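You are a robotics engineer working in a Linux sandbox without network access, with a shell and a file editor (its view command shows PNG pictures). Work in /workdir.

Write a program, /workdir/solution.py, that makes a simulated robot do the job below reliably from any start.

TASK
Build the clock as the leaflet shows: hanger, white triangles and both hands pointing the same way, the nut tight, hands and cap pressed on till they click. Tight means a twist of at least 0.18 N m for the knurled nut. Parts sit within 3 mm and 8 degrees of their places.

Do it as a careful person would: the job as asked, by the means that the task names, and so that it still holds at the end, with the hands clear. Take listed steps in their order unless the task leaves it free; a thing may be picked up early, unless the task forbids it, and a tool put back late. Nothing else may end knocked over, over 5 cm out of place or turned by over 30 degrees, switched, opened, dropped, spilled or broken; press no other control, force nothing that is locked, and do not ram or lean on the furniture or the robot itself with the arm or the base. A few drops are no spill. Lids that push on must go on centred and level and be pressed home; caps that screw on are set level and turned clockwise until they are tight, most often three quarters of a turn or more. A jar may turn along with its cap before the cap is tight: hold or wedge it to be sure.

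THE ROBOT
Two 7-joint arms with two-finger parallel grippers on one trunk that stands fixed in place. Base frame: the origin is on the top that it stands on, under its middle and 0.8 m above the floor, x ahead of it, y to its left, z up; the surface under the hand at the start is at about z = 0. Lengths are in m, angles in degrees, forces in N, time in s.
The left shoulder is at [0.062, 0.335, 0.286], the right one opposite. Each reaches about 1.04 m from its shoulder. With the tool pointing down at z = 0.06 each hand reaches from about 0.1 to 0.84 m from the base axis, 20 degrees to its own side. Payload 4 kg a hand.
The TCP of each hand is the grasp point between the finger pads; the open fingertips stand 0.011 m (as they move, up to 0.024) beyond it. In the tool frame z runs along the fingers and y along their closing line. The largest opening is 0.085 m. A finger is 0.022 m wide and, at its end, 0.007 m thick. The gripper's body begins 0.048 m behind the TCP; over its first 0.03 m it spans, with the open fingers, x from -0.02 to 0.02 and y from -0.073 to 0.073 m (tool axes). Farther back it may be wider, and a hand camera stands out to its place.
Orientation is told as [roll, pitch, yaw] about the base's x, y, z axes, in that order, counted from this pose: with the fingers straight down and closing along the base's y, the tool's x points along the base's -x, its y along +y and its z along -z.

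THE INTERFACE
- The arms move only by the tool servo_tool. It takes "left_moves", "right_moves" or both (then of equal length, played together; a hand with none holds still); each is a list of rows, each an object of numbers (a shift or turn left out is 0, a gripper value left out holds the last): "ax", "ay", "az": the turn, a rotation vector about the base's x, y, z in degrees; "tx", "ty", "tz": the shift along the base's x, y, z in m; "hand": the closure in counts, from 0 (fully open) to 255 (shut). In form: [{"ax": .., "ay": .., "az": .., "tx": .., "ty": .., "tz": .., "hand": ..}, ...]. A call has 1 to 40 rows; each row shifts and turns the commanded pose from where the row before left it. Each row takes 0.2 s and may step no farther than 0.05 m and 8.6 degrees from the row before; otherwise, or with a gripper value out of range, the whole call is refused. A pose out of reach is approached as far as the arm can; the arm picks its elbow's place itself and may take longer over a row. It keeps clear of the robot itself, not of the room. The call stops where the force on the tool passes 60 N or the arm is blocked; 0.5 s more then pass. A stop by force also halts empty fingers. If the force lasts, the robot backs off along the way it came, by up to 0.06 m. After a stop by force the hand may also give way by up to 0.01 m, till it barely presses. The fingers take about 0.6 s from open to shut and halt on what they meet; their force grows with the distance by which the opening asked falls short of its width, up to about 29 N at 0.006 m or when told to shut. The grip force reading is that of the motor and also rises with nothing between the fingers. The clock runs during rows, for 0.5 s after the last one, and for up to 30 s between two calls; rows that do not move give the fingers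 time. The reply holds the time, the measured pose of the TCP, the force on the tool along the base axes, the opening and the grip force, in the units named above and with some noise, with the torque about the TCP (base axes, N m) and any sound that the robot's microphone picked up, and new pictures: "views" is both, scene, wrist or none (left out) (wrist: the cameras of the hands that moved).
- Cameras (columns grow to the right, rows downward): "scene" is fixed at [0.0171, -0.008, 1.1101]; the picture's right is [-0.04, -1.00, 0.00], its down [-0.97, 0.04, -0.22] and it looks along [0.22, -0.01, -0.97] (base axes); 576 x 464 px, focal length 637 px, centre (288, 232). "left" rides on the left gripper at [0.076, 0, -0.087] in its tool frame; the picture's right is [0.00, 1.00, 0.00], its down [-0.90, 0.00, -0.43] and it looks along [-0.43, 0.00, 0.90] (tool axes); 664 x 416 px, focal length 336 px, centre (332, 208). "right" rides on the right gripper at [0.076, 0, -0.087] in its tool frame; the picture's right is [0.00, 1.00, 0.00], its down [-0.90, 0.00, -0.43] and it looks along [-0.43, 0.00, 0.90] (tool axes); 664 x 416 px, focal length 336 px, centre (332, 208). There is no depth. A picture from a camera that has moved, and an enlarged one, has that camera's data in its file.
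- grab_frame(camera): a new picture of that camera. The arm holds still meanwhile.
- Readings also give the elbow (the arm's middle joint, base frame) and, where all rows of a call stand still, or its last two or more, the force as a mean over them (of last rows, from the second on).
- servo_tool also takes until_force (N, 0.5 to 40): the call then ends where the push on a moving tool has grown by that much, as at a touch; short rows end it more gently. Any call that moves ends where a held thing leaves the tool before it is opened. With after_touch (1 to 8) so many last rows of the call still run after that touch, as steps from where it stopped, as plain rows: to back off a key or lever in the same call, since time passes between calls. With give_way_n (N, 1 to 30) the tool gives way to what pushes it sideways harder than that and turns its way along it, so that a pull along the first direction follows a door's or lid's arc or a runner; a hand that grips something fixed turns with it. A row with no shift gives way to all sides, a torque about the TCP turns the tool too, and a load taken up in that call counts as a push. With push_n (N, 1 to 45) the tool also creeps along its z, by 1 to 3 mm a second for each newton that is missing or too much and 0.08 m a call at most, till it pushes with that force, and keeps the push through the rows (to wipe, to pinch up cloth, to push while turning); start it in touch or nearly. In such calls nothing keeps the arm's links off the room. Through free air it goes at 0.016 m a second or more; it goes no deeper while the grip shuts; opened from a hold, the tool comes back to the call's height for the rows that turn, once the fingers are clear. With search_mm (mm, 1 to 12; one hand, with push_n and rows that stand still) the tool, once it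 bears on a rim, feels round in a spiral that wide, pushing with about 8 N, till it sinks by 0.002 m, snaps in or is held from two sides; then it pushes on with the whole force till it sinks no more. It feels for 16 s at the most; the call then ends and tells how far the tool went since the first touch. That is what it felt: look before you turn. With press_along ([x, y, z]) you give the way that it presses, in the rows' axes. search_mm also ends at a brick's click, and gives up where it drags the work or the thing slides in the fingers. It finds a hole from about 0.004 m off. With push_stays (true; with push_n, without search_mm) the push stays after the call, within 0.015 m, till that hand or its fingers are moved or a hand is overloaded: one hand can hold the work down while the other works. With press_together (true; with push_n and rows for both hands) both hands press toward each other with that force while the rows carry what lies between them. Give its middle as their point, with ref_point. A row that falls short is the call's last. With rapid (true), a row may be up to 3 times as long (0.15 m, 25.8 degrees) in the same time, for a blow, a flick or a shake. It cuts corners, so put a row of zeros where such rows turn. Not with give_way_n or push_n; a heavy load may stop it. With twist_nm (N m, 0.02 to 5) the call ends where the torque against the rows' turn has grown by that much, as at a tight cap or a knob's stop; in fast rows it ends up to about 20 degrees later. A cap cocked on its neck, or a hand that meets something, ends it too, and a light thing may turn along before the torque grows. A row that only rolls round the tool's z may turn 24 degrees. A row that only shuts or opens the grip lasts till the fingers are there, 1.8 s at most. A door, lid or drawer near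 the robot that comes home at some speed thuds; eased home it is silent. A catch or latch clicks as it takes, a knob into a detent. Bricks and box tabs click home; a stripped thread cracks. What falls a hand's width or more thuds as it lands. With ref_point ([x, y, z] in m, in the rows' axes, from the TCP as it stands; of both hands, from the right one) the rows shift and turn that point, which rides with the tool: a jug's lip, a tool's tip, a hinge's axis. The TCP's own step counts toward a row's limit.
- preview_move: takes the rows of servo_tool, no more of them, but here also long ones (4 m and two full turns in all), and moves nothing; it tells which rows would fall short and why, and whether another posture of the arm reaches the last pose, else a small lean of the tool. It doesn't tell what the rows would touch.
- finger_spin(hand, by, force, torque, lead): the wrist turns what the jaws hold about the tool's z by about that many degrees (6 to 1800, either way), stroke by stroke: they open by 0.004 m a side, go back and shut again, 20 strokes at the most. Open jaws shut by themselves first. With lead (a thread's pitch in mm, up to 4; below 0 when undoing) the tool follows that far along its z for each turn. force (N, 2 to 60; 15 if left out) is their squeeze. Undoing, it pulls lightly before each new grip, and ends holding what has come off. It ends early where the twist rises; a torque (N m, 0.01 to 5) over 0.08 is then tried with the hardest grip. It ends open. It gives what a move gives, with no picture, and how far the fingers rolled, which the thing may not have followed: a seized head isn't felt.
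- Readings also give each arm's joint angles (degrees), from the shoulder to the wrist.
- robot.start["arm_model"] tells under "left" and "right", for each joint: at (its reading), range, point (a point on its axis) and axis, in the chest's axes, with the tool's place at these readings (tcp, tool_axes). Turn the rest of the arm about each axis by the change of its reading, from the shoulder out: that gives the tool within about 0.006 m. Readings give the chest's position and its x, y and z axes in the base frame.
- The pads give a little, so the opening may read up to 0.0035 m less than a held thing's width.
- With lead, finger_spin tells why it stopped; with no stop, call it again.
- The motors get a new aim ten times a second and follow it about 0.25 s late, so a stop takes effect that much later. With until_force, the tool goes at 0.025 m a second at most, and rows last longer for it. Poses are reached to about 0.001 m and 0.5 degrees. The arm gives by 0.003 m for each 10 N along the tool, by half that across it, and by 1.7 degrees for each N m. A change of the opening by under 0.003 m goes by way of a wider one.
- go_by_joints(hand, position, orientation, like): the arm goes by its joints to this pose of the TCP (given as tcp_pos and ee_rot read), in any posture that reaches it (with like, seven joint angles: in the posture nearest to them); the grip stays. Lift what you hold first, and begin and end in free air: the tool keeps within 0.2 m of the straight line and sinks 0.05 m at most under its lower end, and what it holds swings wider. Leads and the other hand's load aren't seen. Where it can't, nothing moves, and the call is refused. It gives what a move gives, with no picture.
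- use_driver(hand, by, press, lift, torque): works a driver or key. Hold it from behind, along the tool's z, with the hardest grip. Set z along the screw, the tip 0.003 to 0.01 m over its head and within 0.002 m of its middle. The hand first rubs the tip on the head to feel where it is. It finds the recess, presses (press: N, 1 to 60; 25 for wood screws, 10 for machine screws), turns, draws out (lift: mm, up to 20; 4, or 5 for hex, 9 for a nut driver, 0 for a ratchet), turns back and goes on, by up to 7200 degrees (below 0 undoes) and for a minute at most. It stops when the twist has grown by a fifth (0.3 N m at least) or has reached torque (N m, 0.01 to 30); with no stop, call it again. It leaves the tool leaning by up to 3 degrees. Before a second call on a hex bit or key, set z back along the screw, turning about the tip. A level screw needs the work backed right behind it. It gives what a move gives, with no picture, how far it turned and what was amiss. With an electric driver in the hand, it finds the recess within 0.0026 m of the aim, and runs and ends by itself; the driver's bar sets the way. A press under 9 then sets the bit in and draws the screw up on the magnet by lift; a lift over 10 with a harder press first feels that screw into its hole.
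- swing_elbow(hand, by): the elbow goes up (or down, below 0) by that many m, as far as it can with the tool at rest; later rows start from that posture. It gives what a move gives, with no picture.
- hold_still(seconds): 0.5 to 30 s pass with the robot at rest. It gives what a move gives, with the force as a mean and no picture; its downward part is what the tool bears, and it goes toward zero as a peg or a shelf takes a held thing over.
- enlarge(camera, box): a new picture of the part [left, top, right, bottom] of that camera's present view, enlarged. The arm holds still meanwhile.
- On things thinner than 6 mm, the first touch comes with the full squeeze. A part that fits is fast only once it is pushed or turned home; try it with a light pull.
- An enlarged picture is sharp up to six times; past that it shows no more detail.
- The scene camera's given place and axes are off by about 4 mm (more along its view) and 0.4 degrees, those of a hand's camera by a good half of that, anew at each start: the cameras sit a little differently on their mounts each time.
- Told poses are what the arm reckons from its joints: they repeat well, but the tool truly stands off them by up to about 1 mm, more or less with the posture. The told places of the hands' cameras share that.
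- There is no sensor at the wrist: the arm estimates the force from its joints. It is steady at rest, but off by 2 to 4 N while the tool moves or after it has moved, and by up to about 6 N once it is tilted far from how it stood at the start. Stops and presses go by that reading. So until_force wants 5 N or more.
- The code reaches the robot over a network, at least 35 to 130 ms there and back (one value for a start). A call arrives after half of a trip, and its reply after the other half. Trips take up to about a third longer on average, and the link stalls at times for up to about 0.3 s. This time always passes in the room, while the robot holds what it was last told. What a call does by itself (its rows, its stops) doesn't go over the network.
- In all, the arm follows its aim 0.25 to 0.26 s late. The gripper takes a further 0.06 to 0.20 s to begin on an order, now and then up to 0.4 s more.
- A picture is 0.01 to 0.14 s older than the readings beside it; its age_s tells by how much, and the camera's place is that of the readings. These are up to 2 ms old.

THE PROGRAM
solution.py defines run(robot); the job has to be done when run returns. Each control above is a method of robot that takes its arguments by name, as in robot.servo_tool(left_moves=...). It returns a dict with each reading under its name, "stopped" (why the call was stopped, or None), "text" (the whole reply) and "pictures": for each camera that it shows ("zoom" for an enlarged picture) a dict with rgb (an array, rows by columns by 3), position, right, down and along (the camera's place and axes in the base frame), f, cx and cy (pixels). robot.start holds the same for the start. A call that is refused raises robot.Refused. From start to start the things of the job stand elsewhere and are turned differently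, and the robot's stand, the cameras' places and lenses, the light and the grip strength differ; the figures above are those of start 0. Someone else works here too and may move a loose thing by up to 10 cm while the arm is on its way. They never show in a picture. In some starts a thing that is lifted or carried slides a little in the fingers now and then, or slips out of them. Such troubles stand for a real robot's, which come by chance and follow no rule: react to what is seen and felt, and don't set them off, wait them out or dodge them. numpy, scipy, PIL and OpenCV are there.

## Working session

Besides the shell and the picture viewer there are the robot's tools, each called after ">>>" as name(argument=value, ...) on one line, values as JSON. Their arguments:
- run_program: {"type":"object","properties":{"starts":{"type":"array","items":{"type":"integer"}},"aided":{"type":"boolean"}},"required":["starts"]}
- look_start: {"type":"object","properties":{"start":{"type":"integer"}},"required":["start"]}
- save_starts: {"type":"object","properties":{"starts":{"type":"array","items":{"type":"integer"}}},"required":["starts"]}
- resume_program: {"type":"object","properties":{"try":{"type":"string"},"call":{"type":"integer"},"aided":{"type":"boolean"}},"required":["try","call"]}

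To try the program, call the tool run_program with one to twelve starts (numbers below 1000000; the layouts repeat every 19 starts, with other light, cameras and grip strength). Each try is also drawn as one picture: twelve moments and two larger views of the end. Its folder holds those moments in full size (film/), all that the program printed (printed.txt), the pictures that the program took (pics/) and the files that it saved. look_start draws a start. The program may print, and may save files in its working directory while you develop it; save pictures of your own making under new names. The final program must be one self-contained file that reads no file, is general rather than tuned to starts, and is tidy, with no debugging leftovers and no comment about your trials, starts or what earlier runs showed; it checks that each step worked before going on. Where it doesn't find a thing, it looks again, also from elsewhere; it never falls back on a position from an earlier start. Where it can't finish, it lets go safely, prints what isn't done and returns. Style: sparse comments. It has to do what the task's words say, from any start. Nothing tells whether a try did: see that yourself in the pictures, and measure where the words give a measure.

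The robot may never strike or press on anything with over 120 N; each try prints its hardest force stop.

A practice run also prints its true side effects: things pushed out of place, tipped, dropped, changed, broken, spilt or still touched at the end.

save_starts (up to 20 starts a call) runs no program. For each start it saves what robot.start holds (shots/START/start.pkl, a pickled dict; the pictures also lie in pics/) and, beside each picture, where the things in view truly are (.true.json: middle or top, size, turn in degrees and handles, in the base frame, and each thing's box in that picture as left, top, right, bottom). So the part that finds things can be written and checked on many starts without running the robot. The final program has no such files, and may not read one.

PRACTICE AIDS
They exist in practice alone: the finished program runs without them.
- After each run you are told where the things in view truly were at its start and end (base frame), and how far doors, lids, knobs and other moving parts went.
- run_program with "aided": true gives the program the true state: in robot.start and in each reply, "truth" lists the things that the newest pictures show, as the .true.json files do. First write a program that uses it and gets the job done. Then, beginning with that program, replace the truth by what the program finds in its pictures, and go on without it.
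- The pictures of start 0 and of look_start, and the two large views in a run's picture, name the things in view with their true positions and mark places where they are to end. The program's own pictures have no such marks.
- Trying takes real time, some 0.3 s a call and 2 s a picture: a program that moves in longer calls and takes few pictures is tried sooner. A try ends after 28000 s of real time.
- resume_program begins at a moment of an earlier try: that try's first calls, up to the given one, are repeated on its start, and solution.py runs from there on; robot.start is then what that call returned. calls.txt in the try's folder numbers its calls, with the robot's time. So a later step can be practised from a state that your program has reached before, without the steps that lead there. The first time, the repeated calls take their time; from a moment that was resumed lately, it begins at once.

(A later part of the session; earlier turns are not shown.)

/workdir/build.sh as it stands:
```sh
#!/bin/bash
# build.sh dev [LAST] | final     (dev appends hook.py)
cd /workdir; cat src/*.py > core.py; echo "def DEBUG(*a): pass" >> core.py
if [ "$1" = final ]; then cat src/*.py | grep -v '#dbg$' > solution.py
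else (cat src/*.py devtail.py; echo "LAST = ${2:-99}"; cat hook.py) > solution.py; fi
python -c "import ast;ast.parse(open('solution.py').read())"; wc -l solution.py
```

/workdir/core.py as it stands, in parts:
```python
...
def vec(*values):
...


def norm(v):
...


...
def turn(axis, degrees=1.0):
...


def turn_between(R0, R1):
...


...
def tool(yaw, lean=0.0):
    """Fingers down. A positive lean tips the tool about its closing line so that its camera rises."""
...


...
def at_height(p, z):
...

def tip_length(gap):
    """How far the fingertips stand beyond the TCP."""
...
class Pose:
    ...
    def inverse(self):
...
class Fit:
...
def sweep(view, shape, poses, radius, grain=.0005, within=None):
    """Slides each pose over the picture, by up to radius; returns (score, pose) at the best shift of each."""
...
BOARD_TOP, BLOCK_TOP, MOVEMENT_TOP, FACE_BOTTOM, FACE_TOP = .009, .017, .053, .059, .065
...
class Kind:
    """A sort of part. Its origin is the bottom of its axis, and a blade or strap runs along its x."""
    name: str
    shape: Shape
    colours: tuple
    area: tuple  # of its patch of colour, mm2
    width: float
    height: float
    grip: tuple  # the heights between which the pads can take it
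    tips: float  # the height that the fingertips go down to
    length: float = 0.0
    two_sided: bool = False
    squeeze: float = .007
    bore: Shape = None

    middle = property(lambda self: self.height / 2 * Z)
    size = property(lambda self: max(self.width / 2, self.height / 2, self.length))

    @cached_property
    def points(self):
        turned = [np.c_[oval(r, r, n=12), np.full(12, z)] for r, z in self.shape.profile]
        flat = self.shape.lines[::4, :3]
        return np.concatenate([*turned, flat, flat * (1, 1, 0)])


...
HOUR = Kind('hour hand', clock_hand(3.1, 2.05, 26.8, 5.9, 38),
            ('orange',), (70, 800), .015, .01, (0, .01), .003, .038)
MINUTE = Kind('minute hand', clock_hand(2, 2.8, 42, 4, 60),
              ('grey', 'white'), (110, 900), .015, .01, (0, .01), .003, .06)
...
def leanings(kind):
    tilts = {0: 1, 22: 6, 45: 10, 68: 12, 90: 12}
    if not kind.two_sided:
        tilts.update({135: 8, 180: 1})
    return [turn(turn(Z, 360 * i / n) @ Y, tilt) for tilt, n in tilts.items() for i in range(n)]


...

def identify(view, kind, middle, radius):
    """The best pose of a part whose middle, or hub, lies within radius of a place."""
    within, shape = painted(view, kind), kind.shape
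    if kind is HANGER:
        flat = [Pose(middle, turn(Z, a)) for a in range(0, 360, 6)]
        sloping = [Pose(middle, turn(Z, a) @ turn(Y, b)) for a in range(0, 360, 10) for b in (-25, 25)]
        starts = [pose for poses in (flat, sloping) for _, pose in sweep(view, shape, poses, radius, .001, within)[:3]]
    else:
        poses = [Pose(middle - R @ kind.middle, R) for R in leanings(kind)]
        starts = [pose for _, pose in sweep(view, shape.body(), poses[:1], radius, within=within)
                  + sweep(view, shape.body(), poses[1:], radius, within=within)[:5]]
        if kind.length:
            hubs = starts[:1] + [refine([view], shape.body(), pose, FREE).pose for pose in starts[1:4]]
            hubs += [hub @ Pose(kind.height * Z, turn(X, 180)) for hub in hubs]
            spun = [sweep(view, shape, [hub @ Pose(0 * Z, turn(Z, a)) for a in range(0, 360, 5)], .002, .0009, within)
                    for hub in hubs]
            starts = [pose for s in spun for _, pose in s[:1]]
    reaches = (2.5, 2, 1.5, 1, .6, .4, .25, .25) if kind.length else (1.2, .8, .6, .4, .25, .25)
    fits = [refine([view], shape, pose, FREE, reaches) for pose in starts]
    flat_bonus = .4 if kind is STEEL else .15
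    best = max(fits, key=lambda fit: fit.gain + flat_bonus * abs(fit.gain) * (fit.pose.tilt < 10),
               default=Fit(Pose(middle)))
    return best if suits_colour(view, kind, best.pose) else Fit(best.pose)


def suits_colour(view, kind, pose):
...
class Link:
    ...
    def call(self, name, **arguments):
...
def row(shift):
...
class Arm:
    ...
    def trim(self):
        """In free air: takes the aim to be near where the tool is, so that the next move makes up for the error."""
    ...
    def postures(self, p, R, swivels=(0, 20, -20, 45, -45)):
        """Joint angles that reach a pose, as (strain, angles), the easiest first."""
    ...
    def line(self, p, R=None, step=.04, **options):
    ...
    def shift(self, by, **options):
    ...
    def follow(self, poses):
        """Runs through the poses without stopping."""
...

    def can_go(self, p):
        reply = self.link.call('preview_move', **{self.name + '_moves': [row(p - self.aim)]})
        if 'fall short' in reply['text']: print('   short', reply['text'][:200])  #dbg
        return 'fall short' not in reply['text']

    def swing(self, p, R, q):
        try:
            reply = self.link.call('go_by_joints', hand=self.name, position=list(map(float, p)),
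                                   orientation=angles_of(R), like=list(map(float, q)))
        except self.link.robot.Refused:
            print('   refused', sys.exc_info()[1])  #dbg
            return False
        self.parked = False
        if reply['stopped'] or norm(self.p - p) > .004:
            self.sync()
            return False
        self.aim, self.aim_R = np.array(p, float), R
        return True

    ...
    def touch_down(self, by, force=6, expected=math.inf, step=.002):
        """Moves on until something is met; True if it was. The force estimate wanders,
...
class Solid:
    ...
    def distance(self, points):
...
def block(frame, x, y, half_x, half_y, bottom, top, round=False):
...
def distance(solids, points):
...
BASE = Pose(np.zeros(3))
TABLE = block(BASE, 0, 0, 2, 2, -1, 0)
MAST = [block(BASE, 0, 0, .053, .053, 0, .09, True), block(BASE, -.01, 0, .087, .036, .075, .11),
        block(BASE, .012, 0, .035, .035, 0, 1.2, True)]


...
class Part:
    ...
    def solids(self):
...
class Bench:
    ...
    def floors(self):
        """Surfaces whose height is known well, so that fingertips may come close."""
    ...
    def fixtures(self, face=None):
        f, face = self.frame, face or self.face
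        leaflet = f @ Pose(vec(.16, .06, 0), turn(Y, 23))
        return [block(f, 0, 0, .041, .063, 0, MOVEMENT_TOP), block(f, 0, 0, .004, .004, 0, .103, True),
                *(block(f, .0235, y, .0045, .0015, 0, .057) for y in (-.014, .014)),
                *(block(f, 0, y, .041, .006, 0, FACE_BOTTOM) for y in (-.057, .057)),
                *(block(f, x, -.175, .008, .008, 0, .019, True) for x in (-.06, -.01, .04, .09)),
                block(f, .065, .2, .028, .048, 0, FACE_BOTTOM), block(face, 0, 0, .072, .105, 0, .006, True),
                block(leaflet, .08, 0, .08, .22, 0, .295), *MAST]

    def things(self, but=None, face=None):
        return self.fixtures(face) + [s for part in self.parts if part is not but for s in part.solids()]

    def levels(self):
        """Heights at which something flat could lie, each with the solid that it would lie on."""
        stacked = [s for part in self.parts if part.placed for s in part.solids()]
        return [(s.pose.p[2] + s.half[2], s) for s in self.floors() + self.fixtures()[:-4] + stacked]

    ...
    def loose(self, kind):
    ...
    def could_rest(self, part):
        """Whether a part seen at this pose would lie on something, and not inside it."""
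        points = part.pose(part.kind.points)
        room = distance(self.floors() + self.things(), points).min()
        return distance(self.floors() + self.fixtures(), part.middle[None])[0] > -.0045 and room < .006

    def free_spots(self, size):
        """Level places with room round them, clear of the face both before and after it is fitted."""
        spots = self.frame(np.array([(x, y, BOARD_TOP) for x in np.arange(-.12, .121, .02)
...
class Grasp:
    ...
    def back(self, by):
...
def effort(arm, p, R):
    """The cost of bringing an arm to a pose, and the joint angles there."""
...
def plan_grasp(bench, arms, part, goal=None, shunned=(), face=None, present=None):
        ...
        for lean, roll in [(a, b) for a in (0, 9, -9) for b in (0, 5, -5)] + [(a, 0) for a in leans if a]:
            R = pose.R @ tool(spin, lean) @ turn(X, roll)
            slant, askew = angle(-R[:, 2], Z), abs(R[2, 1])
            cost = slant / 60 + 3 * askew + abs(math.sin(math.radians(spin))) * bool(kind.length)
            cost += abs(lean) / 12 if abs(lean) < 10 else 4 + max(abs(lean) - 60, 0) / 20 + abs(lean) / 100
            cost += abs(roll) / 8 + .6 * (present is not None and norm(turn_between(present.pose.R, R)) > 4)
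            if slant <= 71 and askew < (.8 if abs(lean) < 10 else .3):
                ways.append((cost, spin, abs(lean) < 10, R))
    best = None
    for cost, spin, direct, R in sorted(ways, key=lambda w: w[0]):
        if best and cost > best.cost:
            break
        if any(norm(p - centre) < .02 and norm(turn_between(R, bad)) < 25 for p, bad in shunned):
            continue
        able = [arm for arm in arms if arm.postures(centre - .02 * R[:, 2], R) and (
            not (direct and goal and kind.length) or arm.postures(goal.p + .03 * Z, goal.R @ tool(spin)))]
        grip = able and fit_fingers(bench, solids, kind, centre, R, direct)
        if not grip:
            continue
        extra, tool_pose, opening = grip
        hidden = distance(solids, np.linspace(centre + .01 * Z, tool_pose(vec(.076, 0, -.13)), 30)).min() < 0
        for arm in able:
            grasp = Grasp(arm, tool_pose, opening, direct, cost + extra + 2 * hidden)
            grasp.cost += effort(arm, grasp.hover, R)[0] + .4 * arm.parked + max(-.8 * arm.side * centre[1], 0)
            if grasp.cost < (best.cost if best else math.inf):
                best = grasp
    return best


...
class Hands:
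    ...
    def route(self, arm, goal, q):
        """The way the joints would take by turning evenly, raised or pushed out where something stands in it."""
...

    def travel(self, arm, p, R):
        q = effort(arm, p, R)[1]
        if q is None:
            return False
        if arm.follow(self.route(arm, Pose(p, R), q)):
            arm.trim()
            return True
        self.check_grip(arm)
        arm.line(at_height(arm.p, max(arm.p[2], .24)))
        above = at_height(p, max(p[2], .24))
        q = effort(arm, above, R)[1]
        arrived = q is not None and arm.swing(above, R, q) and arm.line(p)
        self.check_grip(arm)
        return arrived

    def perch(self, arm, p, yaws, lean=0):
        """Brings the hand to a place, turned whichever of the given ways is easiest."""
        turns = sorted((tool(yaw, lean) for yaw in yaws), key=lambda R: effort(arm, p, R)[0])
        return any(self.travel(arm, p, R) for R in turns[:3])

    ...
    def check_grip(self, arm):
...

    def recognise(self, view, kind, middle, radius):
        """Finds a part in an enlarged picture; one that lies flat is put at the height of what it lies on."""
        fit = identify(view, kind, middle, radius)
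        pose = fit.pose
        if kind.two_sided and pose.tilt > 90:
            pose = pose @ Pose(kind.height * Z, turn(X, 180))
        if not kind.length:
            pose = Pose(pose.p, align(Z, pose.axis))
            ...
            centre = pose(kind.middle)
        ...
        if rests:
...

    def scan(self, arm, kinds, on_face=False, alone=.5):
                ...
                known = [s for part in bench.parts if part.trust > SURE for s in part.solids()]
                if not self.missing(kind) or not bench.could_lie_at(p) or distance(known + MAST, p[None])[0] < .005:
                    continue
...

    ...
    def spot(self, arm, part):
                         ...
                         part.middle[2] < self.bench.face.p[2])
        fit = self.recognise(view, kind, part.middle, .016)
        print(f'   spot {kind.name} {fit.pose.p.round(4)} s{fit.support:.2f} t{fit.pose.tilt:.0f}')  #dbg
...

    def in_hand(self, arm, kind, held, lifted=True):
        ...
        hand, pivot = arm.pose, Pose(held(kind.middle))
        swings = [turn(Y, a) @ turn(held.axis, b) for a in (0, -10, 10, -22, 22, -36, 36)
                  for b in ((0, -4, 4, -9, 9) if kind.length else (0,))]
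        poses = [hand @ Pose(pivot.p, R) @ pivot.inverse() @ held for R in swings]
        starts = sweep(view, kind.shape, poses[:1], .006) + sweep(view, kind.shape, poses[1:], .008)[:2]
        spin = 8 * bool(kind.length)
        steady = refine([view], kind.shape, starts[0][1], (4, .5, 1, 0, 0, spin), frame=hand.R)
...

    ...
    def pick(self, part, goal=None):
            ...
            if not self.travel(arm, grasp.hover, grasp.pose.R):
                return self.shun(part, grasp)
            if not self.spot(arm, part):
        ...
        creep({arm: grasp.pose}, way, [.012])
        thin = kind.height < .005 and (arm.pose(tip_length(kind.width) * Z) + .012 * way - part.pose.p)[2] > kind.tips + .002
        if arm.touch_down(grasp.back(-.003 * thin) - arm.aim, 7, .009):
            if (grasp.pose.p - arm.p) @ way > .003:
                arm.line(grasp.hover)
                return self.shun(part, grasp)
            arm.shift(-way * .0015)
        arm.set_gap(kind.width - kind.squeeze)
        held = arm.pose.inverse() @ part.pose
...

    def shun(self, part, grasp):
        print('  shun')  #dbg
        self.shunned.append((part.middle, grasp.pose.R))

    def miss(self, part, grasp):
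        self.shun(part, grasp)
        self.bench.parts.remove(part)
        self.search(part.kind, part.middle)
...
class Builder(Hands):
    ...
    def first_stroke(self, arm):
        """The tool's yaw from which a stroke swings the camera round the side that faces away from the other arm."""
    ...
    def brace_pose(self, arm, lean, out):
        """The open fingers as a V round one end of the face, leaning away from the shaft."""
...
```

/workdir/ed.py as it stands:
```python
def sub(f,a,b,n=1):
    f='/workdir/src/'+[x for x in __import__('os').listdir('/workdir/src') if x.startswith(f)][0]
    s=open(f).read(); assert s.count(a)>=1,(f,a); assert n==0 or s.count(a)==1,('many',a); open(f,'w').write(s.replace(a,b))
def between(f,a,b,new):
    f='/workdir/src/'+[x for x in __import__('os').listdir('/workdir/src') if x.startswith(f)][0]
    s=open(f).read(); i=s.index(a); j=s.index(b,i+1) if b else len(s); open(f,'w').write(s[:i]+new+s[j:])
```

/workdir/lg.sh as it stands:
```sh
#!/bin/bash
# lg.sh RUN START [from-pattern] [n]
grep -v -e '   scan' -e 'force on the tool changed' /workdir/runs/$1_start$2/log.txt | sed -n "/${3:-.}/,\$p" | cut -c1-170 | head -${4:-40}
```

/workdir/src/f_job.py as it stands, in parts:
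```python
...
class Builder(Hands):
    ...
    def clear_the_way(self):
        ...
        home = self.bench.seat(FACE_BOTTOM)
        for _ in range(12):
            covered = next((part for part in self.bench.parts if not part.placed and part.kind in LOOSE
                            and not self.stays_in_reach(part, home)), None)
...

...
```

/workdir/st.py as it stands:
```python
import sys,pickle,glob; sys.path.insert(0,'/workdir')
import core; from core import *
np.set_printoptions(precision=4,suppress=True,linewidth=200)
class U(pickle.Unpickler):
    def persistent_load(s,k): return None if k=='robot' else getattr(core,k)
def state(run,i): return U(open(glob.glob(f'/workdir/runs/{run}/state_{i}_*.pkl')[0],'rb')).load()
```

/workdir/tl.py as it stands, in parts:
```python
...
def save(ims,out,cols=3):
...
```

```bash
cd /workdir && for s in 114 115 116 117 121 122 128; do echo == $s; ./lg.sh 031 $s 'DONE knurled' 40 | sed -n '/holder/,/DONE tight/p' | grep -v '   spin \[' ; done 2>&1 | cut -c1-175; grep -h -m1 -A1 'stop finger_spin' runs/031_start122/log.txt
```

```text
== 114
  holder right 33
   nut [ 0.3344 -0.1106  0.0725] s0.73
   stop finger_spin the twist at the wrist rose to the torque asked for
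   stop finger_spin the twist at the wrist rose to the torque asked for
   nut [ 0.3349 -0.1101  0.0656] s0.71
  face [ 0.3353 -0.1091  0.059 ] yaw -4.47 s0.94
the nut is tight at about 0.3 N m
DONE tightening the nut 567.5 1214 cpu 31
== 115
  holder right 33
   nut [ 0.3353 -0.1609  0.0719] s0.74
   stop finger_spin the twist at the wrist rose to the torque asked for
   stop finger_spin the twist at the wrist rose to the torque asked for
   nut [ 0.3355 -0.1597  0.0645] s0.70
  face [ 0.3355 -0.1586  0.0585] yaw -4.03 s0.89
the nut is tight at about 0.3 N m
DONE tightening the nut 563.0 1168 cpu 44
== 116
  holder left 28
   nut [ 0.284  -0.0614  0.0719] s0.69
   stop finger_spin the twist at the wrist rose to the torque asked for
   stop finger_spin the twist at the wrist rose to the torque asked for
   stop finger_spin the twist at the wrist rose to the torque asked for
   nut [ 0.2834 -0.0622  0.0661] s0.67
  face [ 0.2825 -0.0635  0.0587] yaw -0.71 s0.91
the nut is tight at about 0.3 N m
DONE tightening the nut 722.7 1781 cpu 53
== 117
  holder left 33
   nut [ 0.3366 -0.0594  0.0727] s0.71
   stop finger_spin the twist at the wrist rose to the torque asked for
   stop finger_spin the twist at the wrist rose to the torque asked for
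   stop finger_spin the grip shut on nothing
   nut [ 0.3356 -0.0604  0.0657] s0.69
  face [ 0.3369 -0.0606  0.0582] yaw -7.26 s0.89
   nut [ 0.3358 -0.0599  0.0658] s0.73
   stop finger_spin the twist at the wrist rose to the torque asked for
   stop finger_spin the twist at the wrist rose to the torque asked for
   stop finger_spin the twist at the wrist rose to the torque asked for
   stop finger_spin the twist at the wrist rose to the torque asked for
   nut [ 0.336  -0.0597  0.0664] s0.68
  face [ 0.3363 -0.06    0.0581] yaw -12.58 s0.89
the nut is tight at about 0.3 N m
DONE tightening the nut 1328.3 3121 cpu 67
== 121
  holder left 33
   nut [0.336  0.0413 0.0719] s0.70
   stop finger_spin the twist at the wrist rose to the torque asked for
   stop finger_spin the twist at the wrist rose to the torque asked for
   nut [0.3353 0.0398 0.0663] s0.68
  face [0.3349 0.0395 0.0585] yaw -2.74 s0.92
the nut is tight at about 0.3 N m
DONE tightening the nut 638.3 1298 cpu 34
== 122
  holder right 33
   nut [ 0.3347 -0.1602  0.0711] s0.75
   stop finger_spin it turns too hard, or the strokes slip, at about 0.25 N m
   stop finger_spin the twist at the wrist rose to the torque asked for
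   stop finger_spin the twist at the wrist rose to the torque asked for
   stop finger_spin the twist at the wrist rose to the torque asked for
   nut [ 0.3351 -0.1589  0.0676] s0.67
  face [ 0.3365 -0.158   0.0583] yaw -6.51 s0.87
the nut is tight at about 0.3 N m
DONE tightening the nut 799.7 1875 cpu 59
== 128
  holder left 33
   nut [ 0.3372 -0.061   0.0732] s0.71
   stop finger_spin the twist at the wrist rose to the torque asked for
   stop finger_spin the twist at the wrist rose to the torque asked for
   nut [ 0.336  -0.0605  0.0644] s0.68
  face [ 0.3369 -0.0619  0.0587] yaw -1.98 s0.91
the nut is tight at about 0.3 N m
DONE tightening the nut 741.1 1532 cpu 57
   stop finger_spin it turns too hard, or the strokes slip, at about 0.25 N m
   spin ['fingers rolled: 792.0\nstrokes: 7\nstopped: it turns too hard, or the strokes slip, at about 0.25 N m'] [ 0.335  -0.1592  0.0923] -115 []
```

```bash
cd /workdir && python - <<'E'
from st import *
b=state('031_start116',7)
for sx in (.26,.285,.335,.36):
  for sy in (-.2,-.16,-.11,-.06,-.01,.04,.09,.14,.18):
    b.bench.face=Pose(vec(sx,sy,FACE_BOTTOM))
    o=[]
    for arm in b.arms:
        for lean in (38,33,28,23,18):
            p=b.brace_pose(arm,lean,0); s=arm.postures(p.p,p.R)
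            o.append(f'{s[0][0]:.1f}' if s else ' - ')
        o.append('|')
    for arm in b.arms:
        s=arm.postures(vec(sx,sy,.1),tool(b.first_stroke(arm)-180)); o.append(f'{s[0][0]:.1f}' if s else ' - ')
    print(sx,sy,*o)
E
```

```text
0.26 -0.2 0.9 0.4 0.2 0.4 0.2 | 0.8  -   -   -   -  | 0.5 0.8
0.26 -0.16 1.2 1.0 0.3 0.5 0.3 |  -   -   -   -   -  | 0.5 0.6
0.26 -0.11  -  1.3 0.9 0.7 0.7 |  -   -   -   -   -  | 0.5 0.3
0.26 -0.06  -   -   -  0.8 1.0 |  -   -   -   -   -  | 0.4 0.0
0.26 -0.01  -   -   -   -   -  |  -   -   -   -   -  | 0.2 0.0
0.26 0.04  -   -   -   -   -  |  -   -   -   -  1.1 | 0.0 0.0
0.26 0.09  -   -   -   -   -  |  -   -  1.3 0.7 0.9 | 0.2 0.0
0.26 0.14  -   -   -   -   -  | 1.3 1.1 0.5 0.6 0.5 | 0.5 0.0
0.26 0.18  -   -   -   -   -  | 1.0 0.7 0.2 0.4 0.3 | 0.7 0.0
0.285 -0.2 0.7 0.1 0.1 0.2 0.0 | 0.7 0.8 0.8  -   -  | 0.5 0.6
0.285 -0.16 1.0 0.6 0.2 0.2 0.2 |  -   -   -   -   -  | 0.5 0.4
0.285 -0.11 1.3 1.2 0.5 0.5 0.4 |  -   -   -   -   -  | 0.4 0.1
0.285 -0.06  -   -  0.8 0.6 0.7 |  -   -   -   -   -  | 0.2 0.0
0.285 -0.01  -   -   -  0.8 0.9 |  -   -   -   -  0.9 | 0.1 0.0
0.285 0.04  -   -   -   -   -  |  -   -   -  0.7 0.8 | 0.0 0.0
0.285 0.09  -   -   -   -   -  |  -  1.3 0.6 0.5 0.5 | 0.0 0.0
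0.285 0.14  -   -   -   -   -  | 1.1 0.9 0.3 0.3 0.2 | 0.3 0.0
0.285 0.18 0.8  -   -   -   -  | 0.9 0.3 0.1 0.2 0.1 | 0.5 0.0
0.335 -0.2 0.0 0.0 0.0 0.0 0.0 | 0.3 0.4 0.4 0.5 0.5 | 0.4 0.2
0.335 -0.16 0.4 0.0 0.0 0.0 0.0 | 0.5 0.5 0.6 0.6 0.6 | 0.3 0.1
0.335 -0.11 0.9 0.3 0.1 0.0 0.0 | 0.6 0.6 0.7 0.6 0.6 | 0.1 0.0
0.335 -0.06 0.6 0.5 0.4 0.2 0.1 | 0.7 0.7 0.7 0.6 0.5 | 0.0 0.0
0.335 -0.01 0.7 0.6 0.5 0.4 0.3 | 0.7 0.7 0.6 0.5 0.4 | 0.0 0.0
0.335 0.04 0.7 0.7 0.6 0.6 0.5 | 0.6 0.5 0.4 0.3 0.2 | 0.0 0.0
0.335 0.09 0.7 0.7 0.7 0.6 0.6 | 0.5 0.4 0.2 0.1 0.0 | 0.0 0.0
0.335 0.14 0.5 0.6 0.6 0.6 0.6 | 0.7 0.1 0.0 0.0 0.0 | 0.0 0.0
0.335 0.18 0.4 0.5 0.5 0.6 0.6 | 0.2 0.0 0.0 0.0 0.0 | 0.1 0.0
0.36 -0.2 0.0 0.0 0.0 0.0 0.0 | 0.1 0.2 0.2 0.3 0.3 | 0.3 0.0
0.36 -0.16 0.0 0.0 0.0 0.0 0.0 | 0.2 0.3 0.4 0.4 0.4 | 0.2 0.0
0.36 -0.11 0.2 0.1 0.0 0.0 0.0 | 0.4 0.4 0.4 0.4 0.4 | 0.0 0.0
0.36 -0.06 0.3 0.3 0.2 0.0 0.0 | 0.5 0.5 0.4 0.4 0.3 | 0.0 0.0
0.36 -0.01 0.4 0.4 0.3 0.2 0.1 | 0.5 0.4 0.4 0.3 0.2 | 0.0 0.0
0.36 0.04 0.5 0.5 0.4 0.4 0.3 | 0.4 0.3 0.2 0.1 0.0 | 0.0 0.0
0.36 0.09 0.4 0.4 0.4 0.4 0.4 | 0.2 0.2 0.0 0.0 0.0 | 0.0 0.0
0.36 0.14 0.3 0.4 0.4 0.4 0.4 | 0.0 0.0 0.0 0.0 0.0 | 0.0 0.0
0.36 0.18 0.2 0.2 0.3 0.3 0.4 | 0.0 0.0 0.0 0.0 0.0 | 0.0 0.0
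```

```bash
cd /workdir && for s in 114 115 116 117 121 122 128; do echo == $s; grep '   spin \[' runs/031_start$s/log.txt | sed -E 's/   spin ..fingers rolled: //; s/\\nstrokes//; s/\\nstopped//; s/the twist at the wrist rose to the//' | cut -c1-130; done
```

```text
== 114
360.0: 3'] [ 0.3344 -0.1102  0.0974] -91 []
1030.0: 6'] [ 0.3342 -0.1093  0.0947] 150 []
770.0: 5'] [ 0.335  -0.1105  0.0941] 99 []
150.0: 3:  torque asked for'] [ 0.335  -0.1097  0.0936] 148 []
2.0: 2:  torque asked for'] [ 0.3348 -0.1098  0.0936] 145 []
== 115
360.0: 3'] [ 0.3349 -0.1607  0.0971] -80 []
1030.0: 6'] [ 0.3344 -0.1598  0.0959] 150 []
853.0: 8:  torque asked for'] [ 0.3345 -0.1602  0.0926] -171 []
2.0: 2:  torque asked for'] [ 0.3343 -0.1599  0.0927] 174 []
== 116
360.0: 3'] [ 0.2852 -0.06    0.0972] -80 []
910.0: 6'] [ 0.285  -0.0602  0.0944] -170 []
900.0: 6'] [ 0.2847 -0.0608  0.0912] -171 []
232.0: 4:  torque asked for'] [ 0.2835 -0.0609  0.092 ] -13 []
90.0: 2'] [ 0.2843 -0.0603  0.0921] -103 []
302.0: 4:  torque asked for'] [ 0.2848 -0.0614  0.0929] -16 []
90.0: 2'] [ 0.2846 -0.0609  0.0927] -107 []
289.0: 4:  torque asked for'] [ 0.2838 -0.0611  0.0929] -75 []
90.0: 2'] [ 0.2849 -0.0608  0.0926] -165 []
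== 117
360.0: 3'] [ 0.3344 -0.0607  0.0987] -160 []
920.0: 6'] [ 0.3345 -0.0605  0.096 ] 180 []
875.0: 7:  torque asked for'] [ 0.3348 -0.0601  0.0945] -135 []
90.0: 2'] [ 0.335  -0.0596  0.0947] -166 []
509.0: 6:  torque asked for'] [ 0.335  -0.0603  0.0963] -83 []
90.0: 2'] [ 0.3353 -0.0601  0.0964] -173 []
180.0: 2: the grip shut on nothing'] [ 0.334  -0.0612  0.1006] 7 []
900.0: 6'] [ 0.3341 -0.061   0.1024] -172 []
900.0: 6'] [ 0.3351 -0.0613  0.1025] -172 []
272.0: 5:  torque asked for'] [ 0.3348 -0.0611  0.091 ] -82 []
90.0: 2'] [ 0.3346 -0.0607  0.0911] -172 []
720.0: 5'] [ 0.3356 -0.0597  0.0916] -170 []
377.0: 5:  torque asked for'] [ 0.3346 -0.0603  0.0901] -46 []
90.0: 2'] [ 0.3346 -0.0603  0.0902] -136 []
101.0: 3:  torque asked for'] [ 0.335  -0.0604  0.0892] -1 []
90.0: 2'] [ 0.3346 -0.0604  0.0893] -91 []
313.0: 4:  torque asked for'] [ 0.3349 -0.0607  0.0894] -8 []
== 121
360.0: 3'] [0.3337 0.0414 0.0972] -154 []
900.0: 6'] [0.3347 0.0405 0.0949] -160 []
900.0: 6'] [0.3338 0.0404 0.0939] -160 []
150.0: 3:  torque asked for'] [0.3342 0.0402 0.0936] -94 []
2.0: 2:  torque asked for'] [0.3344 0.0401 0.0939] -96 []
== 122
360.0: 3'] [ 0.3347 -0.1603  0.0979] -90 []
1030.0: 6'] [ 0.3353 -0.1594  0.0942] 150 []
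792.0: 7: it turns too hard, or the strokes slip, at about 0.25 N m'] [ 0.335  -0.1592  0.0923] -115 []
90.0: 2'] [ 0.3344 -0.1596  0.0926] -160 []
12.0: 2:  torque asked for'] [ 0.334  -0.1591  0.0927] -178 []
90.0: 2'] [ 0.3355 -0.159   0.093 ] 152 []
412.0: 9:  torque asked for'] [ 0.3358 -0.159   0.0941] -108 []
59.0: 2:  torque asked for'] [ 0.3357 -0.1592  0.0949] -141 []
== 128
920.0: 6'] [ 0.3352 -0.0601  0.0967] -179 []
900.0: 6'] [ 0.3357 -0.0606  0.0939] -179 []
474.0: 7:  torque asked for'] [ 0.3352 -0.0598  0.0946] -115 []
2.0: 2:  torque asked for'] [ 0.3354 -0.0596  0.0948] -117 []
```

```bash
cd /workdir && ls runs/031_start117 runs/031_start117/film; python -c "
from PIL import Image
im=Image.open('runs/031_start117/film.png'); print(im.size)
w,h=im.size; im.crop((0,int(h*.55),w,h)).save('v/m.png')"; cat shots/6/pics/000_scene.true.json | head -c 2500
```

```text
runs/031_start117:
calls.txt
dbg
film
film.png
log.txt
pics
printed.txt
solution.py
state_10_1406.4.pkl
state_11_1438.8.pkl
state_12_1472.8.pkl
state_13_1512.8.pkl
state_14_1570.5.pkl
state_15_1657.5.pkl
state_16_1668.3.pkl
state_1_92.7.pkl
state_2_137.2.pkl
state_3_176.3.pkl
state_4_216.4.pkl
state_5_277.9.pkl
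state_6_323.2.pkl
state_7_601.2.pkl
state_8_1328.3.pkl
state_9_1362.7.pkl

runs/031_start117/film:
00_0s.png
01_42s.png
02_89s.png
03_143s.png
04_207s.png
05_293s.png
06_363s.png
07_516s.png
08_950s.png
09_1237s.png
10_1459s.png
11_1676s.png
(1280, 1000)
{"time_s": 0.0, "things": [{"name": "clock hanger", "centre": [0.453, -0.045, 0.018], "size": [0.024, 0.07, 0.002], "yaw": 0.0, "tilt": 0, "foot_top_z": [0.017, 0.019], "box": [370, 234, 413, 261]}, {"name": "rubber washer", "centre": [0.217, 0.07, 0.019], "size": [0.034, 0.034, 0.004], "yaw": -90.0, "tilt": 0, "foot_top_z": [0.017, 0.021], "box": [234, 288, 256, 306]}, {"name": "poured clock face", "centre": [0.4, 0.19, 0.062], "size": [0.21, 0.144, 0.006], "yaw": -90.0, "tilt": 0, "foot_top_z": [0.059, 0.065], "box": [212, 156, 317, 221]}, {"name": "steel washer", "centre": [0.217, 0.005, 0.018], "size": [0.022, 0.022, 0.002], "yaw": -90.0, "tilt": 0, "foot_top_z": [0.017, 0.019], "box": [270, 313, 285, 324]}, {"name": "hour stud", "centre": [0.474, -0.141, 0.017], "size": [0.014, 0.014, 0.016], "yaw": -20.0, "tilt": 0, "foot_top_z": [0.009, 0.025], "box": [444, 261, 454, 271]}, {"name": "hour stud", "centre": [0.351, -0.126, 0.017], "size": [0.014, 0.014, 0.016], "yaw": 14.0, "tilt": 0, "foot_top_z": [0.009, 0.025], "box": [395, 302, 405, 313]}, {"name": "hour stud", "centre": [0.269, 0.13, 0.017], "size": [0.014, 0.014, 0.016], "yaw": 97.0, "tilt": 0, "foot_top_z": [0.009, 0.025], "box": [235, 256, 244, 266]}, {"name": "hour stud", "centre": [0.351, 0.086, 0.017], "size": [0.014, 0.014, 0.016], "yaw": -78.0, "tilt": 0, "foot_top_z": [0.009, 0.025], "box": [288, 241, 296, 250]}, {"name": "knurled nut", "centre": [0.182, -0.11, 0.014], "size": [0.026, 0.026, 0.009], "yaw": 151.0, "tilt": 0, "foot_top_z": [0.009, 0.018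], "box": [315, 367, 334, 386]}, {"name": "hour hand", "centre": [0.129, -0.055, 0.005], "size": [0.015, 0.046, 0.01], "yaw": 99.0, "tilt": 0, "foot_top_z": [0.0, 0.01], "box": [261, 370, 281, 398]}, {"name": "minute hand", "centre": [0.146, 0.201, 0.005], "size": [0.015, 0.068, 0.01], "yaw": -125.0, "tilt": 0, "foot_top_z": [0.0, 0.01], "box": [133, 287, 176, 299]}, {"name": "centre cap", "centre": [0.377, -0.213, 0.015], "size": [0.013, 0.013, 0.011], "yaw": -4.0, "tilt": 0, "foot_top_z": [0.009, 0.02], "box": [454, 323, 464, 333]}, {"name": "clock leaflet", "centre": [0.595, 0.05, 0.133], "size": [0.42, 0.193, 0.265], "yaw": -90.0, "tilt": 0, "foot_top_z": [0.0, 0.265], "box": [274, 15, 546, 270]}, {"name": "clock kit board", "centre": [0.335, 0.04, 0.03], "size": [0.52, 0.31, 0.059], "yaw": -90.0, "tilt": 0, "foot_top_z": [0.0, 0.059], "box": [130, 186, 497, 427]}, {"name": "clock movement", "centre": [0.335, -0.01, 0.07], "size": [0.056
```

View /workdir/v/m.png

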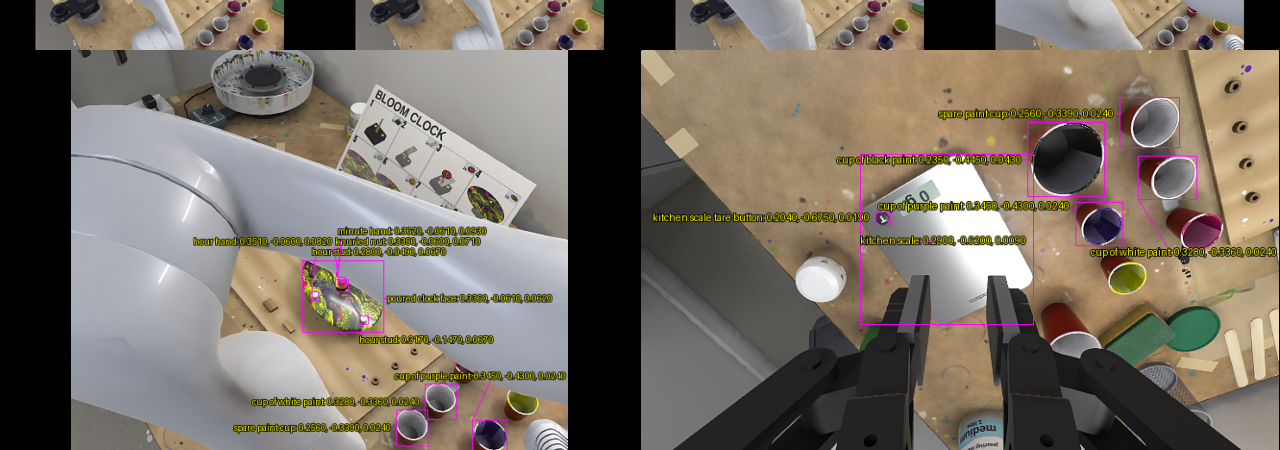

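```bash
cd /workdir && ./lg.sh 031 120 'DONE finding' 34 | cut -c1-150; echo; ./lg.sh 031 123 'DONE face' 44 | cut -c1-150 | tail -28
```

```text
DONE finding the parts 89.1 140 cpu 8
  grasp hanger right cost 0.7 direct True slant 0 yaw 90 open 0.037 p [ 0.4527 -0.0641  0.0385]
   spot hanger [ 0.4541 -0.0686  0.017 ] s0.93 t0
  grasp hanger right cost 0.7 direct True slant 0 yaw 90 open 0.037 p [ 0.4541 -0.0646  0.0385]
   spot hanger [ 0.4541 -0.0688  0.017 ] s0.88 t0
   gripped gap 0.0241 force 28.0 at [-0.0003  0.0001 -0.0003]
   hand hanger was [-4.1 -0.  21.2] now [-3.9  0.  21.2] steady z21.6 s0.88 free z21.6 s0.88 turn 0.1 gap 0.0241
   hand hanger was [-3.9  0.  21.2] now [-1.7 -0.5 23. ] steady z21.1 s0.33 free z23.0 s0.72 turn 36.7! gap 0.0241
   shaft [-0.21 -0.07 -0.  ] yaw -0.14 s0.57
   hand hanger was [-1.7 -0.5 23. ] now [-1.6 -0.4 22.7] steady z24.0 s0.75 free z25.7 s0.89 turn 3.6! gap 0.0241
  seated hanger off [ 0.1  0.1 -0. ] yaw -7.8 tilt 0.0 [0.09 0.12 0.11 0.11 0.1 ]
   tamp 0.0014 short -1.6 F [1.2 0.  0.2]
  seated hanger off [-0.9  0.  12. ] yaw -0.1 tilt 0.0 [0.1  0.1  0.13 0.2  0.18]
  grasp hanger left cost 4.2 direct True slant 22 yaw -3 open 0.037 p [ 0.3045 -0.053   0.0883]
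   spot hanger [ 0.3043 -0.0535  0.0688] s0.54 t19
  grasp hanger left cost 3.3 direct True slant 16 yaw 5 open 0.037 p [ 0.308  -0.0473  0.0888]
   spot hanger [ 0.2938 -0.0473  0.066 ] s0.67 t13
  grasp hanger left cost 2.4 direct True slant 12 yaw -3 open 0.037 p [ 0.302  -0.0481  0.0863]
   spot hanger [ 0.2991 -0.0502  0.0614] s0.54 t15
  grasp hanger left cost 2.2 direct True slant 10 yaw -0 open 0.037 p [ 0.302  -0.0467  0.0828]
   spot hanger [ 0.2938 -0.0501  0.0575] s0.78 t20
  grasp hanger left cost 13.6 direct True slant 16 yaw 0 open 0.031 p [ 0.2961 -0.0436  0.0813]
   spot hanger [ 0.2918 -0.0512  0.0529] s0.65 t5
Traceback (most recent call last):
  File "solution.py", line 2049, in run
    try: step()
         ~~~~^^
  File "solution.py", line 1455, in <lambda>
    ('hanger', lambda: self.stack(HANGER)),
                       ~~~~~~~~~~^^^^^^^^
  File "solution.py", line 1554, in stack
    self.install(kind, self.bench.seat(SEATS[kind]), sight)
    ~~~~~~~~~~~~^^^^^^^^^^^^^^^^^^^^^^^^^^^^^^^^^^^^^^^^^^^
  File "solution.py", line 1574, in install

   spot steel washer [ 0.3255 -0.1249  0.0695] s0.89 t18
  grasp steel washer right cost 4.2 direct True slant 18 yaw 60 open 0.035 p [ 0.3255 -0.1242  0.0911]
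   spot steel washer [ 0.3214 -0.1068  0.0715] s0.80 t67
  grasp steel washer right cost 7.7 direct False slant 7 yaw 1 open 0.035 p [ 0.3182 -0.1075  0.0904]
   spot steel washer [ 0.3289 -0.109   0.0719] s0.93 t89
  grasp steel washer right cost 8.2 direct False slant 2 yaw -89 open 0.035 p [ 0.3287 -0.1084  0.0906]
   spot steel washer [ 0.3246 -0.1099  0.0733] s0.89 t70
  grasp steel washer left cost 5.2 direct True slant 61 yaw 57 open 0.035 p [ 0.3312 -0.096   0.0883]
   spot steel washer [ 0.3045 -0.175   0.0731] s0.48 t6
  shun
Traceback (most recent call last):
  File "solution.py", line 2049, in run
    try: step()
         ~~~~^^
  File "solution.py", line 1459, in <lambda>
    ('steel washer', lambda: self.stack(STEEL)),
                             ~~~~~~~~~~^^^^^^^
  File "solution.py", line 1554, in stack
    self.install(kind, self.bench.seat(SEATS[kind]), sight)
    ~~~~~~~~~~~~^^^^^^^^^^^^^^^^^^^^^^^^^^^^^^^^^^^^^^^^^^^
  File "solution.py", line 1574, in install
    arm, held = self.fetch(kind, goal)
                ~~~~~~~~~~^^^^^^^^^^^^
  File "solution.py", line 1430, in fetch
    if taken := self.pick(part, goal):
                ~~~~~~~~~^^^^^^^^^^^^
  File "solution.py", line 1312, in pick
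    return self.make_room(part)
```

```bash
cd /workdir && ./lg.sh 031 127 'DONE finding' 30 | cut -c1-150; echo; ./lg.sh 031 123 'DONE face' 18 | cut -c1-150
```

```text
DONE finding the parts 85.0 127 cpu 6
  grasp hanger right cost 0.7 direct True slant 0 yaw 90 open 0.037 p [ 0.4031 -0.0639  0.0385]
   spot hanger [ 0.4033 -0.0675  0.017 ] s0.95 t0
  grasp hanger right cost 0.6 direct True slant 0 yaw 90 open 0.037 p [ 0.4033 -0.0635  0.0385]
   spot hanger [ 0.4033 -0.0678  0.017 ] s0.97 t0
   gripped gap 0.024 force 38.8 at [ 0.0004  0.0002 -0.0007]
   hand hanger was [-4.2 -0.  20.8] now [-4.5 -0.3 20.8] steady z21.0 s0.86 free z21.0 s0.86 turn 0.4 gap 0.024
   hand hanger was [-4.5 -0.3 20.8] now [-4.5 -0.3 20.8] steady z20.4 s0.31 free z22.5 s0.43 turn 16.4! gap 0.024
   shaft [0.01 0.12 0.01] yaw 0.20 s0.77
   hand hanger was [-4.5 -0.3 20.8] now [ 0.7 -0.3 23.1] steady z20.6 s0.29 free z23.1 s0.51 turn 22.1! gap 0.024
   hand hanger was [ 0.7 -0.3 23.1] now [-0.6 -0.3 22.6] steady z23.0 s0.34 free z24.3 s0.60 turn 33.6! gap 0.024
   hand hanger was [-0.6 -0.3 22.6] now [-5.2 -0.2 29.8] steady z23.0 s0.50 free z30.0 s0.88 turn 6.0! gap 0.024
   hand hanger was [-5.2 -0.2 29.8] now [-5.  -0.2 29.6] steady z29.9 s0.87 free z31.3 s0.95 turn 1.4 gap 0.024
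  set down hanger [0.1647 0.1901 0.0095] tilt 2 short -0.0007
  grasp hanger right cost 1.4 direct True slant 2 yaw -1 open 0.037 p [0.1689 0.1894 0.0339]
   spot hanger [0.1655 0.1907 0.009 ] s0.91 t0
  grasp hanger right cost 1.1 direct True slant 0 yaw -1 open 0.037 p [0.1695 0.1907 0.0334]
   spot hanger [0.1655 0.1909 0.009 ] s0.89 t0
   gripped gap 0.0168 force 0.1 at [-0.0004  0.0007  0.0011]
  grasp hanger right cost 1.1 direct True slant 0 yaw -1 open 0.037 p [0.1695 0.1908 0.0334]
   spot hanger [0.1655 0.192  0.009 ] s0.91 t0
  grasp hanger right cost 1.1 direct True slant 0 yaw -2 open 0.037 p [0.1695 0.1919 0.0334]
   spot hanger [0.1657 0.1921 0.009 ] s0.89 t0
   gripped gap 0.0168 force 0.0 at [0.0005 0.001  0.0013]
  grasp hanger right cost 1.1 direct True slant 0 yaw -2 open 0.037 p [0.1697 0.192  0.0334]
   spot hanger [0.1659 0.1933 0.009 ] s0.92 t0
  grasp hanger right cost 1.1 direct True slant 0 yaw -2 open 0.037 p [0.1699 0.1932 0.0334]
   spot hanger [0.1658 0.1935 0.009 ] s0.90 t0
   gripped gap 0.0164 force 0.0 at [0.0004 0.0011 0.0011]
  grasp hanger right cost 1.1 direct True slant 0 yaw -2 open 0.037 p [0.1698 0.1934 0.0334]

DONE face 470.7 842 cpu 141
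  grasp steel washer left cost 2.7 direct True slant 5 yaw -90 open 0.029 p [ 0.164  -0.0946  0.0376]
   spot steel washer [ 0.1661 -0.0943  0.017 ] s0.61 t0
  grasp steel washer left cost 2.7 direct True slant 5 yaw -90 open 0.029 p [ 0.1644 -0.0943  0.0376]
   spot steel washer [ 0.1661 -0.094   0.017 ] s0.64 t0
   gripped gap 0.0221 force 17.0 at [-0.      0.0001  0.0002]
   hand steel washer was [-0.  -0.  20.9] now [ 0.6  0.1 20.9] steady z21.0 s0.62 free z20.0 s0.60 turn 4.0 gap 0.0221
   hand steel washer was [ 0.6  0.1 20.9] now [ 0.9 -0.1 20.9] steady z20.8 s0.53 free z22.5 s0.64 turn 3.0! gap 0.0221
   shaft [ 0.06  1.19 -0.  ] yaw 0.08 s0.79
   hand steel washer was [ 0.9 -0.1 20.9] now [ 0.6  0.  20.9] steady z21.2 s0.63 free z21.8 s0.67 turn 1.4 gap 0.0221
   stir from [-0.5  -0.04] to -4.3 F [-2.   1.5  0.2] gap 0.0221
   insert (0, 0) short 0.6 rise 2.9 off [-0.5  -0.64] F [-1.4 -0.5  2.2] gap 0.0221 []
  seated steel washer off [-0.  -2.2  3.9] yaw 0.0 tilt 0.0 [0.52 0.63 0.22 0.21 0.2 ]
   tamp 0.0014 short -0.3 F [-1.6  2.5  5.2]
  seated steel washer off [ 0.1 -2.2  3.9] yaw 0.0 tilt 0.0 [0.49 0.62 0.17 0.19 0.16]
  grasp steel washer right cost 9.5 direct False slant 56 yaw -90 open 0.035 p [ 0.3275 -0.1199  0.0876]
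   spot steel washer [ 0.3255 -0.1249  0.0695] s0.89 t18
  grasp steel washer right cost 4.2 direct True slant 18 yaw 60 open 0.035 p [ 0.3255 -0.1242  0.0911]
```

```bash
cd /workdir && cp -r src src_031 && : > hook.py && python - <<'E'
from ed import *
# ---- body model
sub('d_bench','''MAST = [block(BASE, 0, 0, .053, .053, 0, .09, True), block(BASE, -.01, 0, .087, .036, .075, .11),
        block(BASE, .012, 0, .035, .035, 0, 1.2, True)]''','''MAST = [block(BASE, 0, 0, .053, .053, 0, .09, True), block(BASE, -.01, 0, .087, .036, .075, .11),
        block(BASE, .012, 0, .035, .035, 0, 1.2, True)]
BODY = MAST + [block(BASE, .06, y, .066, .066, 0, .6, True) for y in (-.33, .33)]''')
sub('d_bench','''        f, face = self.frame, face or self.face
        leaflet = f @ Pose(vec(.16, .06, 0), turn(Y, 23))
''','''        f, face = self.frame, face or self.face
''')
sub('d_bench','''block(face, 0, 0, .072, .105, 0, .006, True),
                block(leaflet, .08, 0, .08, .22, 0, .295), *MAST]

    def things(self, but=None, face=None):
        return self.fixtures(face) + [s for part in self.parts if part is not but for s in part.solids()]
''','''block(face, 0, 0, .072, .105, 0, .006, True)]

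    def things(self, but=None, face=None):
        leaflet = block(self.frame @ Pose(vec(.16, .06, 0), turn(Y, 23)), .08, 0, .08, .22, 0, .295)
        return [*self.fixtures(face), leaflet, *BODY, *(s for part in self.parts if part is not but for s in part.solids())]
''')
sub('d_bench','self.fixtures()[:-4]','self.fixtures()')
sub('d_bench','''        points = part.pose(part.kind.points)
        room = distance(self.floors() + self.things(), points).min()
        return distance(self.floors() + self.fixtures(), part.middle[None])[0] > -.0045 and room < .006
''','''        points = part.pose(part.kind.points)
        if part.kind.thin:
            points = points[points[:, 2] > points[:, 2].mean() - .001]
        room = distance(self.floors() + self.things(part), points).min()
        return distance(self.floors() + self.fixtures() + MAST, part.middle[None])[0] > -.0045 and room < .006
''')
sub('b_kit','''    size = property(''','''    thin = property(lambda self: self.height < .005)
    size = property(''')
sub('b_kit','''    tilts = {0: 1, 22: 6, 45: 10, 68: 12, 90: 12}
    if not kind.two_sided:
        tilts.update({135: 8, 180: 1})
''','''    tilts = {0: 1, 22: 6, 45: 10}
    if not kind.thin:
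        tilts.update({68: 12, 90: 12})
    if not kind.two_sided:
        tilts.update({135: 8, 180: 1})
''')
sub('b_kit','''def identify(view, kind, middle, radius):
    """The best pose of a part whose middle, or hub, lies within radius of a place."""''','''def identify(view, kind, middle, radius, last=None):
    """The best pose of a part whose middle, or hub, lies within radius of a place; last is how it lay before."""''')
sub('b_kit','''    reaches = (2.5, 2,''','''    if last:
        starts += [pose for _, pose in sweep(view, shape, [last], .004, within=within)]
    reaches = (2.5, 2,''')
sub('b_kit','''    best = max(fits, key=lambda fit: fit.gain + flat_bonus * abs(fit.gain) * (fit.pose.tilt < 10),
''','''    best = max(fits, key=lambda fit: fit.gain + flat_bonus * abs(fit.gain) * (not 10 < fit.pose.tilt < 170),
''')
sub('b_kit','''    return best if suits_colour(view, kind, best.pose) else Fit(best.pose)
''','''    on_edge = kind.thin and 55 < best.pose.tilt < 125
    return best if suits_colour(view, kind, best.pose) and not on_edge else Fit(best.pose)
''')
# ---- per-arm shunning
sub('d_bench','''        if any(norm(p - centre) < .02 and norm(turn_between(R, bad)) < 25 for p, bad in shunned):
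            continue
        able = [arm for arm in arms if arm.postures(centre - .02 * R[:, 2], R) and (
            not (direct and goal and kind.length) or arm.postures(goal.p + .03 * Z, goal.R @ tool(spin)))]
''','''        able = [arm for arm in arms if all(norm(turn_between(R, bad)) > 25 for bad in failures[arm])
                and arm.postures(centre - .02 * R[:, 2], R)
                and (not (direct and goal and kind.length) or arm.postures(goal.p + .03 * Z, goal.R @ tool(spin)))]
''')
sub('d_bench','''    best = None
    for cost, spin, direct''','''    failures = {arm: [g.pose.R for g in shunned if g.arm is arm and norm(g.pose.p - centre) < .045] for arm in arms}
    best = None
    for cost, spin, direct''')
sub('d_bench','''cost + extra + 2 * hidden)''','''cost + extra + 2 * hidden + len(failures[arm]))''')
sub('e_hands','''    def shun(self, part, grasp):
        print('  shun')  #dbg
        self.shunned.append((part.middle, grasp.pose.R))

    def miss(self, part, grasp):
        self.shun(part, grasp)
''','''    def shun(self, grasp):
        print('  shun')  #dbg
        self.shunned.append(grasp)

    def miss(self, part, grasp):
        self.shun(grasp)
''')
sub('e_hands','self.shun(part, grasp)','self.shun(grasp)',0)
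sub('e_hands','distance(known + MAST, p[None])','distance(known + MAST, p[None])')
# ---- preview before travelling
between('c_arm','    def can_go(self, p):','    def swing(','''    def can_follow(self, poses):
        poses = [Pose(self.aim, self.aim_R)] + poses[::-math.ceil(len(poses) / 40)][::-1]
        rows = [row(np.r_[b.p - a.p, turn_between(a.R, b.R)]) for a, b in zip(poses, poses[1:])]
        try:
            text = self.link.call('preview_move', **{self.name + '_moves': rows})['text']
        except self.link.robot.Refused:
            print('   preview refused', sys.exc_info()[1])  #dbg
            return False
        if 'fall short' in text: print('   short', len(rows), text[:260])  #dbg
        return 'fall short' not in text

    def can_go(self, p):
        return self.can_follow([Pose(p, self.aim_R)])

''')
between('e_hands','    def travel(','    def perch(','''    def travel(self, arm, p, R):
        q = effort(arm, p, R)[1]
        if q is None:
            return False
        path = self.route(arm, Pose(p, R), q)
        if arm.can_follow(path) and arm.follow(path):
            arm.trim()
            return True
        self.check_grip(arm)
        if not arm.line(at_height(arm.aim, max(arm.aim[2], .24))):
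            arm.line(vec(.33, arm.aim[1] / 2, max(arm.aim[2], .24)))
        above = at_height(p, max(p[2], .24))
        q = effort(arm, above, R)[1]
        arrived = q is not None and arm.swing(above, R, q) and arm.can_go(p) and arm.line(p)
        self.check_grip(arm)
        return arrived

''')
# ---- spotting
sub('e_hands','''    def recognise(self, view, kind, middle, radius):''','''    def recognise(self, view, kind, middle, radius, last=None):''')
sub('e_hands','identify(view, kind, middle, radius)','identify(view, kind, middle, radius, last)')
sub('e_hands','self.recognise(view, kind, part.middle, .016)','self.recognise(view, kind, part.middle, .016, part.pose)')
# ---- in hand
sub('e_hands','''        swings = [turn(Y, a) @ turn(held.axis, b) for a in (0, -10, 10, -22, 22, -36, 36)
                  for b in ((0, -4, 4, -9, 9) if kind.length else (0,))]
        poses = [hand @ Pose(pivot.p, R) @ pivot.inverse() @ held for R in swings]
        starts = sweep(view, kind.shape, poses[:1], .006) + sweep(view, kind.shape, poses[1:], .008)[:2]
''','''        rolls = range(-30, 31, 3) if kind in (HOUR, MINUTE) else (0,)
        swings = (10, 22, 36, 50, 64, 78) if kind.length or kind.thin else (10, 22, 36)
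        rolled, swung = ([hand @ Pose(pivot.p, R) @ pivot.inverse() @ held for R in turns] for turns in (
            [turn(held.axis, b) for b in rolls],
            [turn(Y, side * a) @ turn(held.axis, b) for a in swings for side in (1, -1) for b in rolls[::2]]))
        starts = sweep(view, kind.shape, rolled, .006)[:1] + sweep(view, kind.shape, swung, .008)[:3]
''')
# ---- thin parts: stay in touch
sub('e_hands','''        thin = kind.height < .005 and (arm.pose(tip_length(kind.width) * Z) + .012 * way - part.pose.p)[2] > kind.tips + .002
        if arm.touch_down(grasp.back(-.003 * thin) - arm.aim, 7, .009):
            if (grasp.pose.p - arm.p) @ way > .003:
                arm.line(grasp.hover)
                return self.shun(grasp)
            arm.shift(-way * .0015)
''','''        scraping = kind.thin and (grasp.pose(tip_length(kind.width) * Z) - part.pose.p)[2] > 0
        if arm.touch_down(grasp.back(-.005 * scraping) - arm.aim, 6, .0115 if scraping else .009):
            if (grasp.pose.p - arm.p) @ way > .003:
                arm.line(grasp.hover)
                return self.shun(grasp)
            print(f'   touched {(grasp.pose.p - arm.p) @ way:.4f} F {arm.force}')  #dbg
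            if not scraping:
                arm.shift(-way * .0015)
''')
sub('e_hands','''        for _ in range(12):
            if not self.bench.loose(kind)''','''        for _ in range(20):
            if not self.bench.loose(kind)''')
E
sed -n '/def stack/,/def move_shaft/p' src/f_job.py >/dev/null; ./build.sh dev 99
```

```text
2080 solution.py
```

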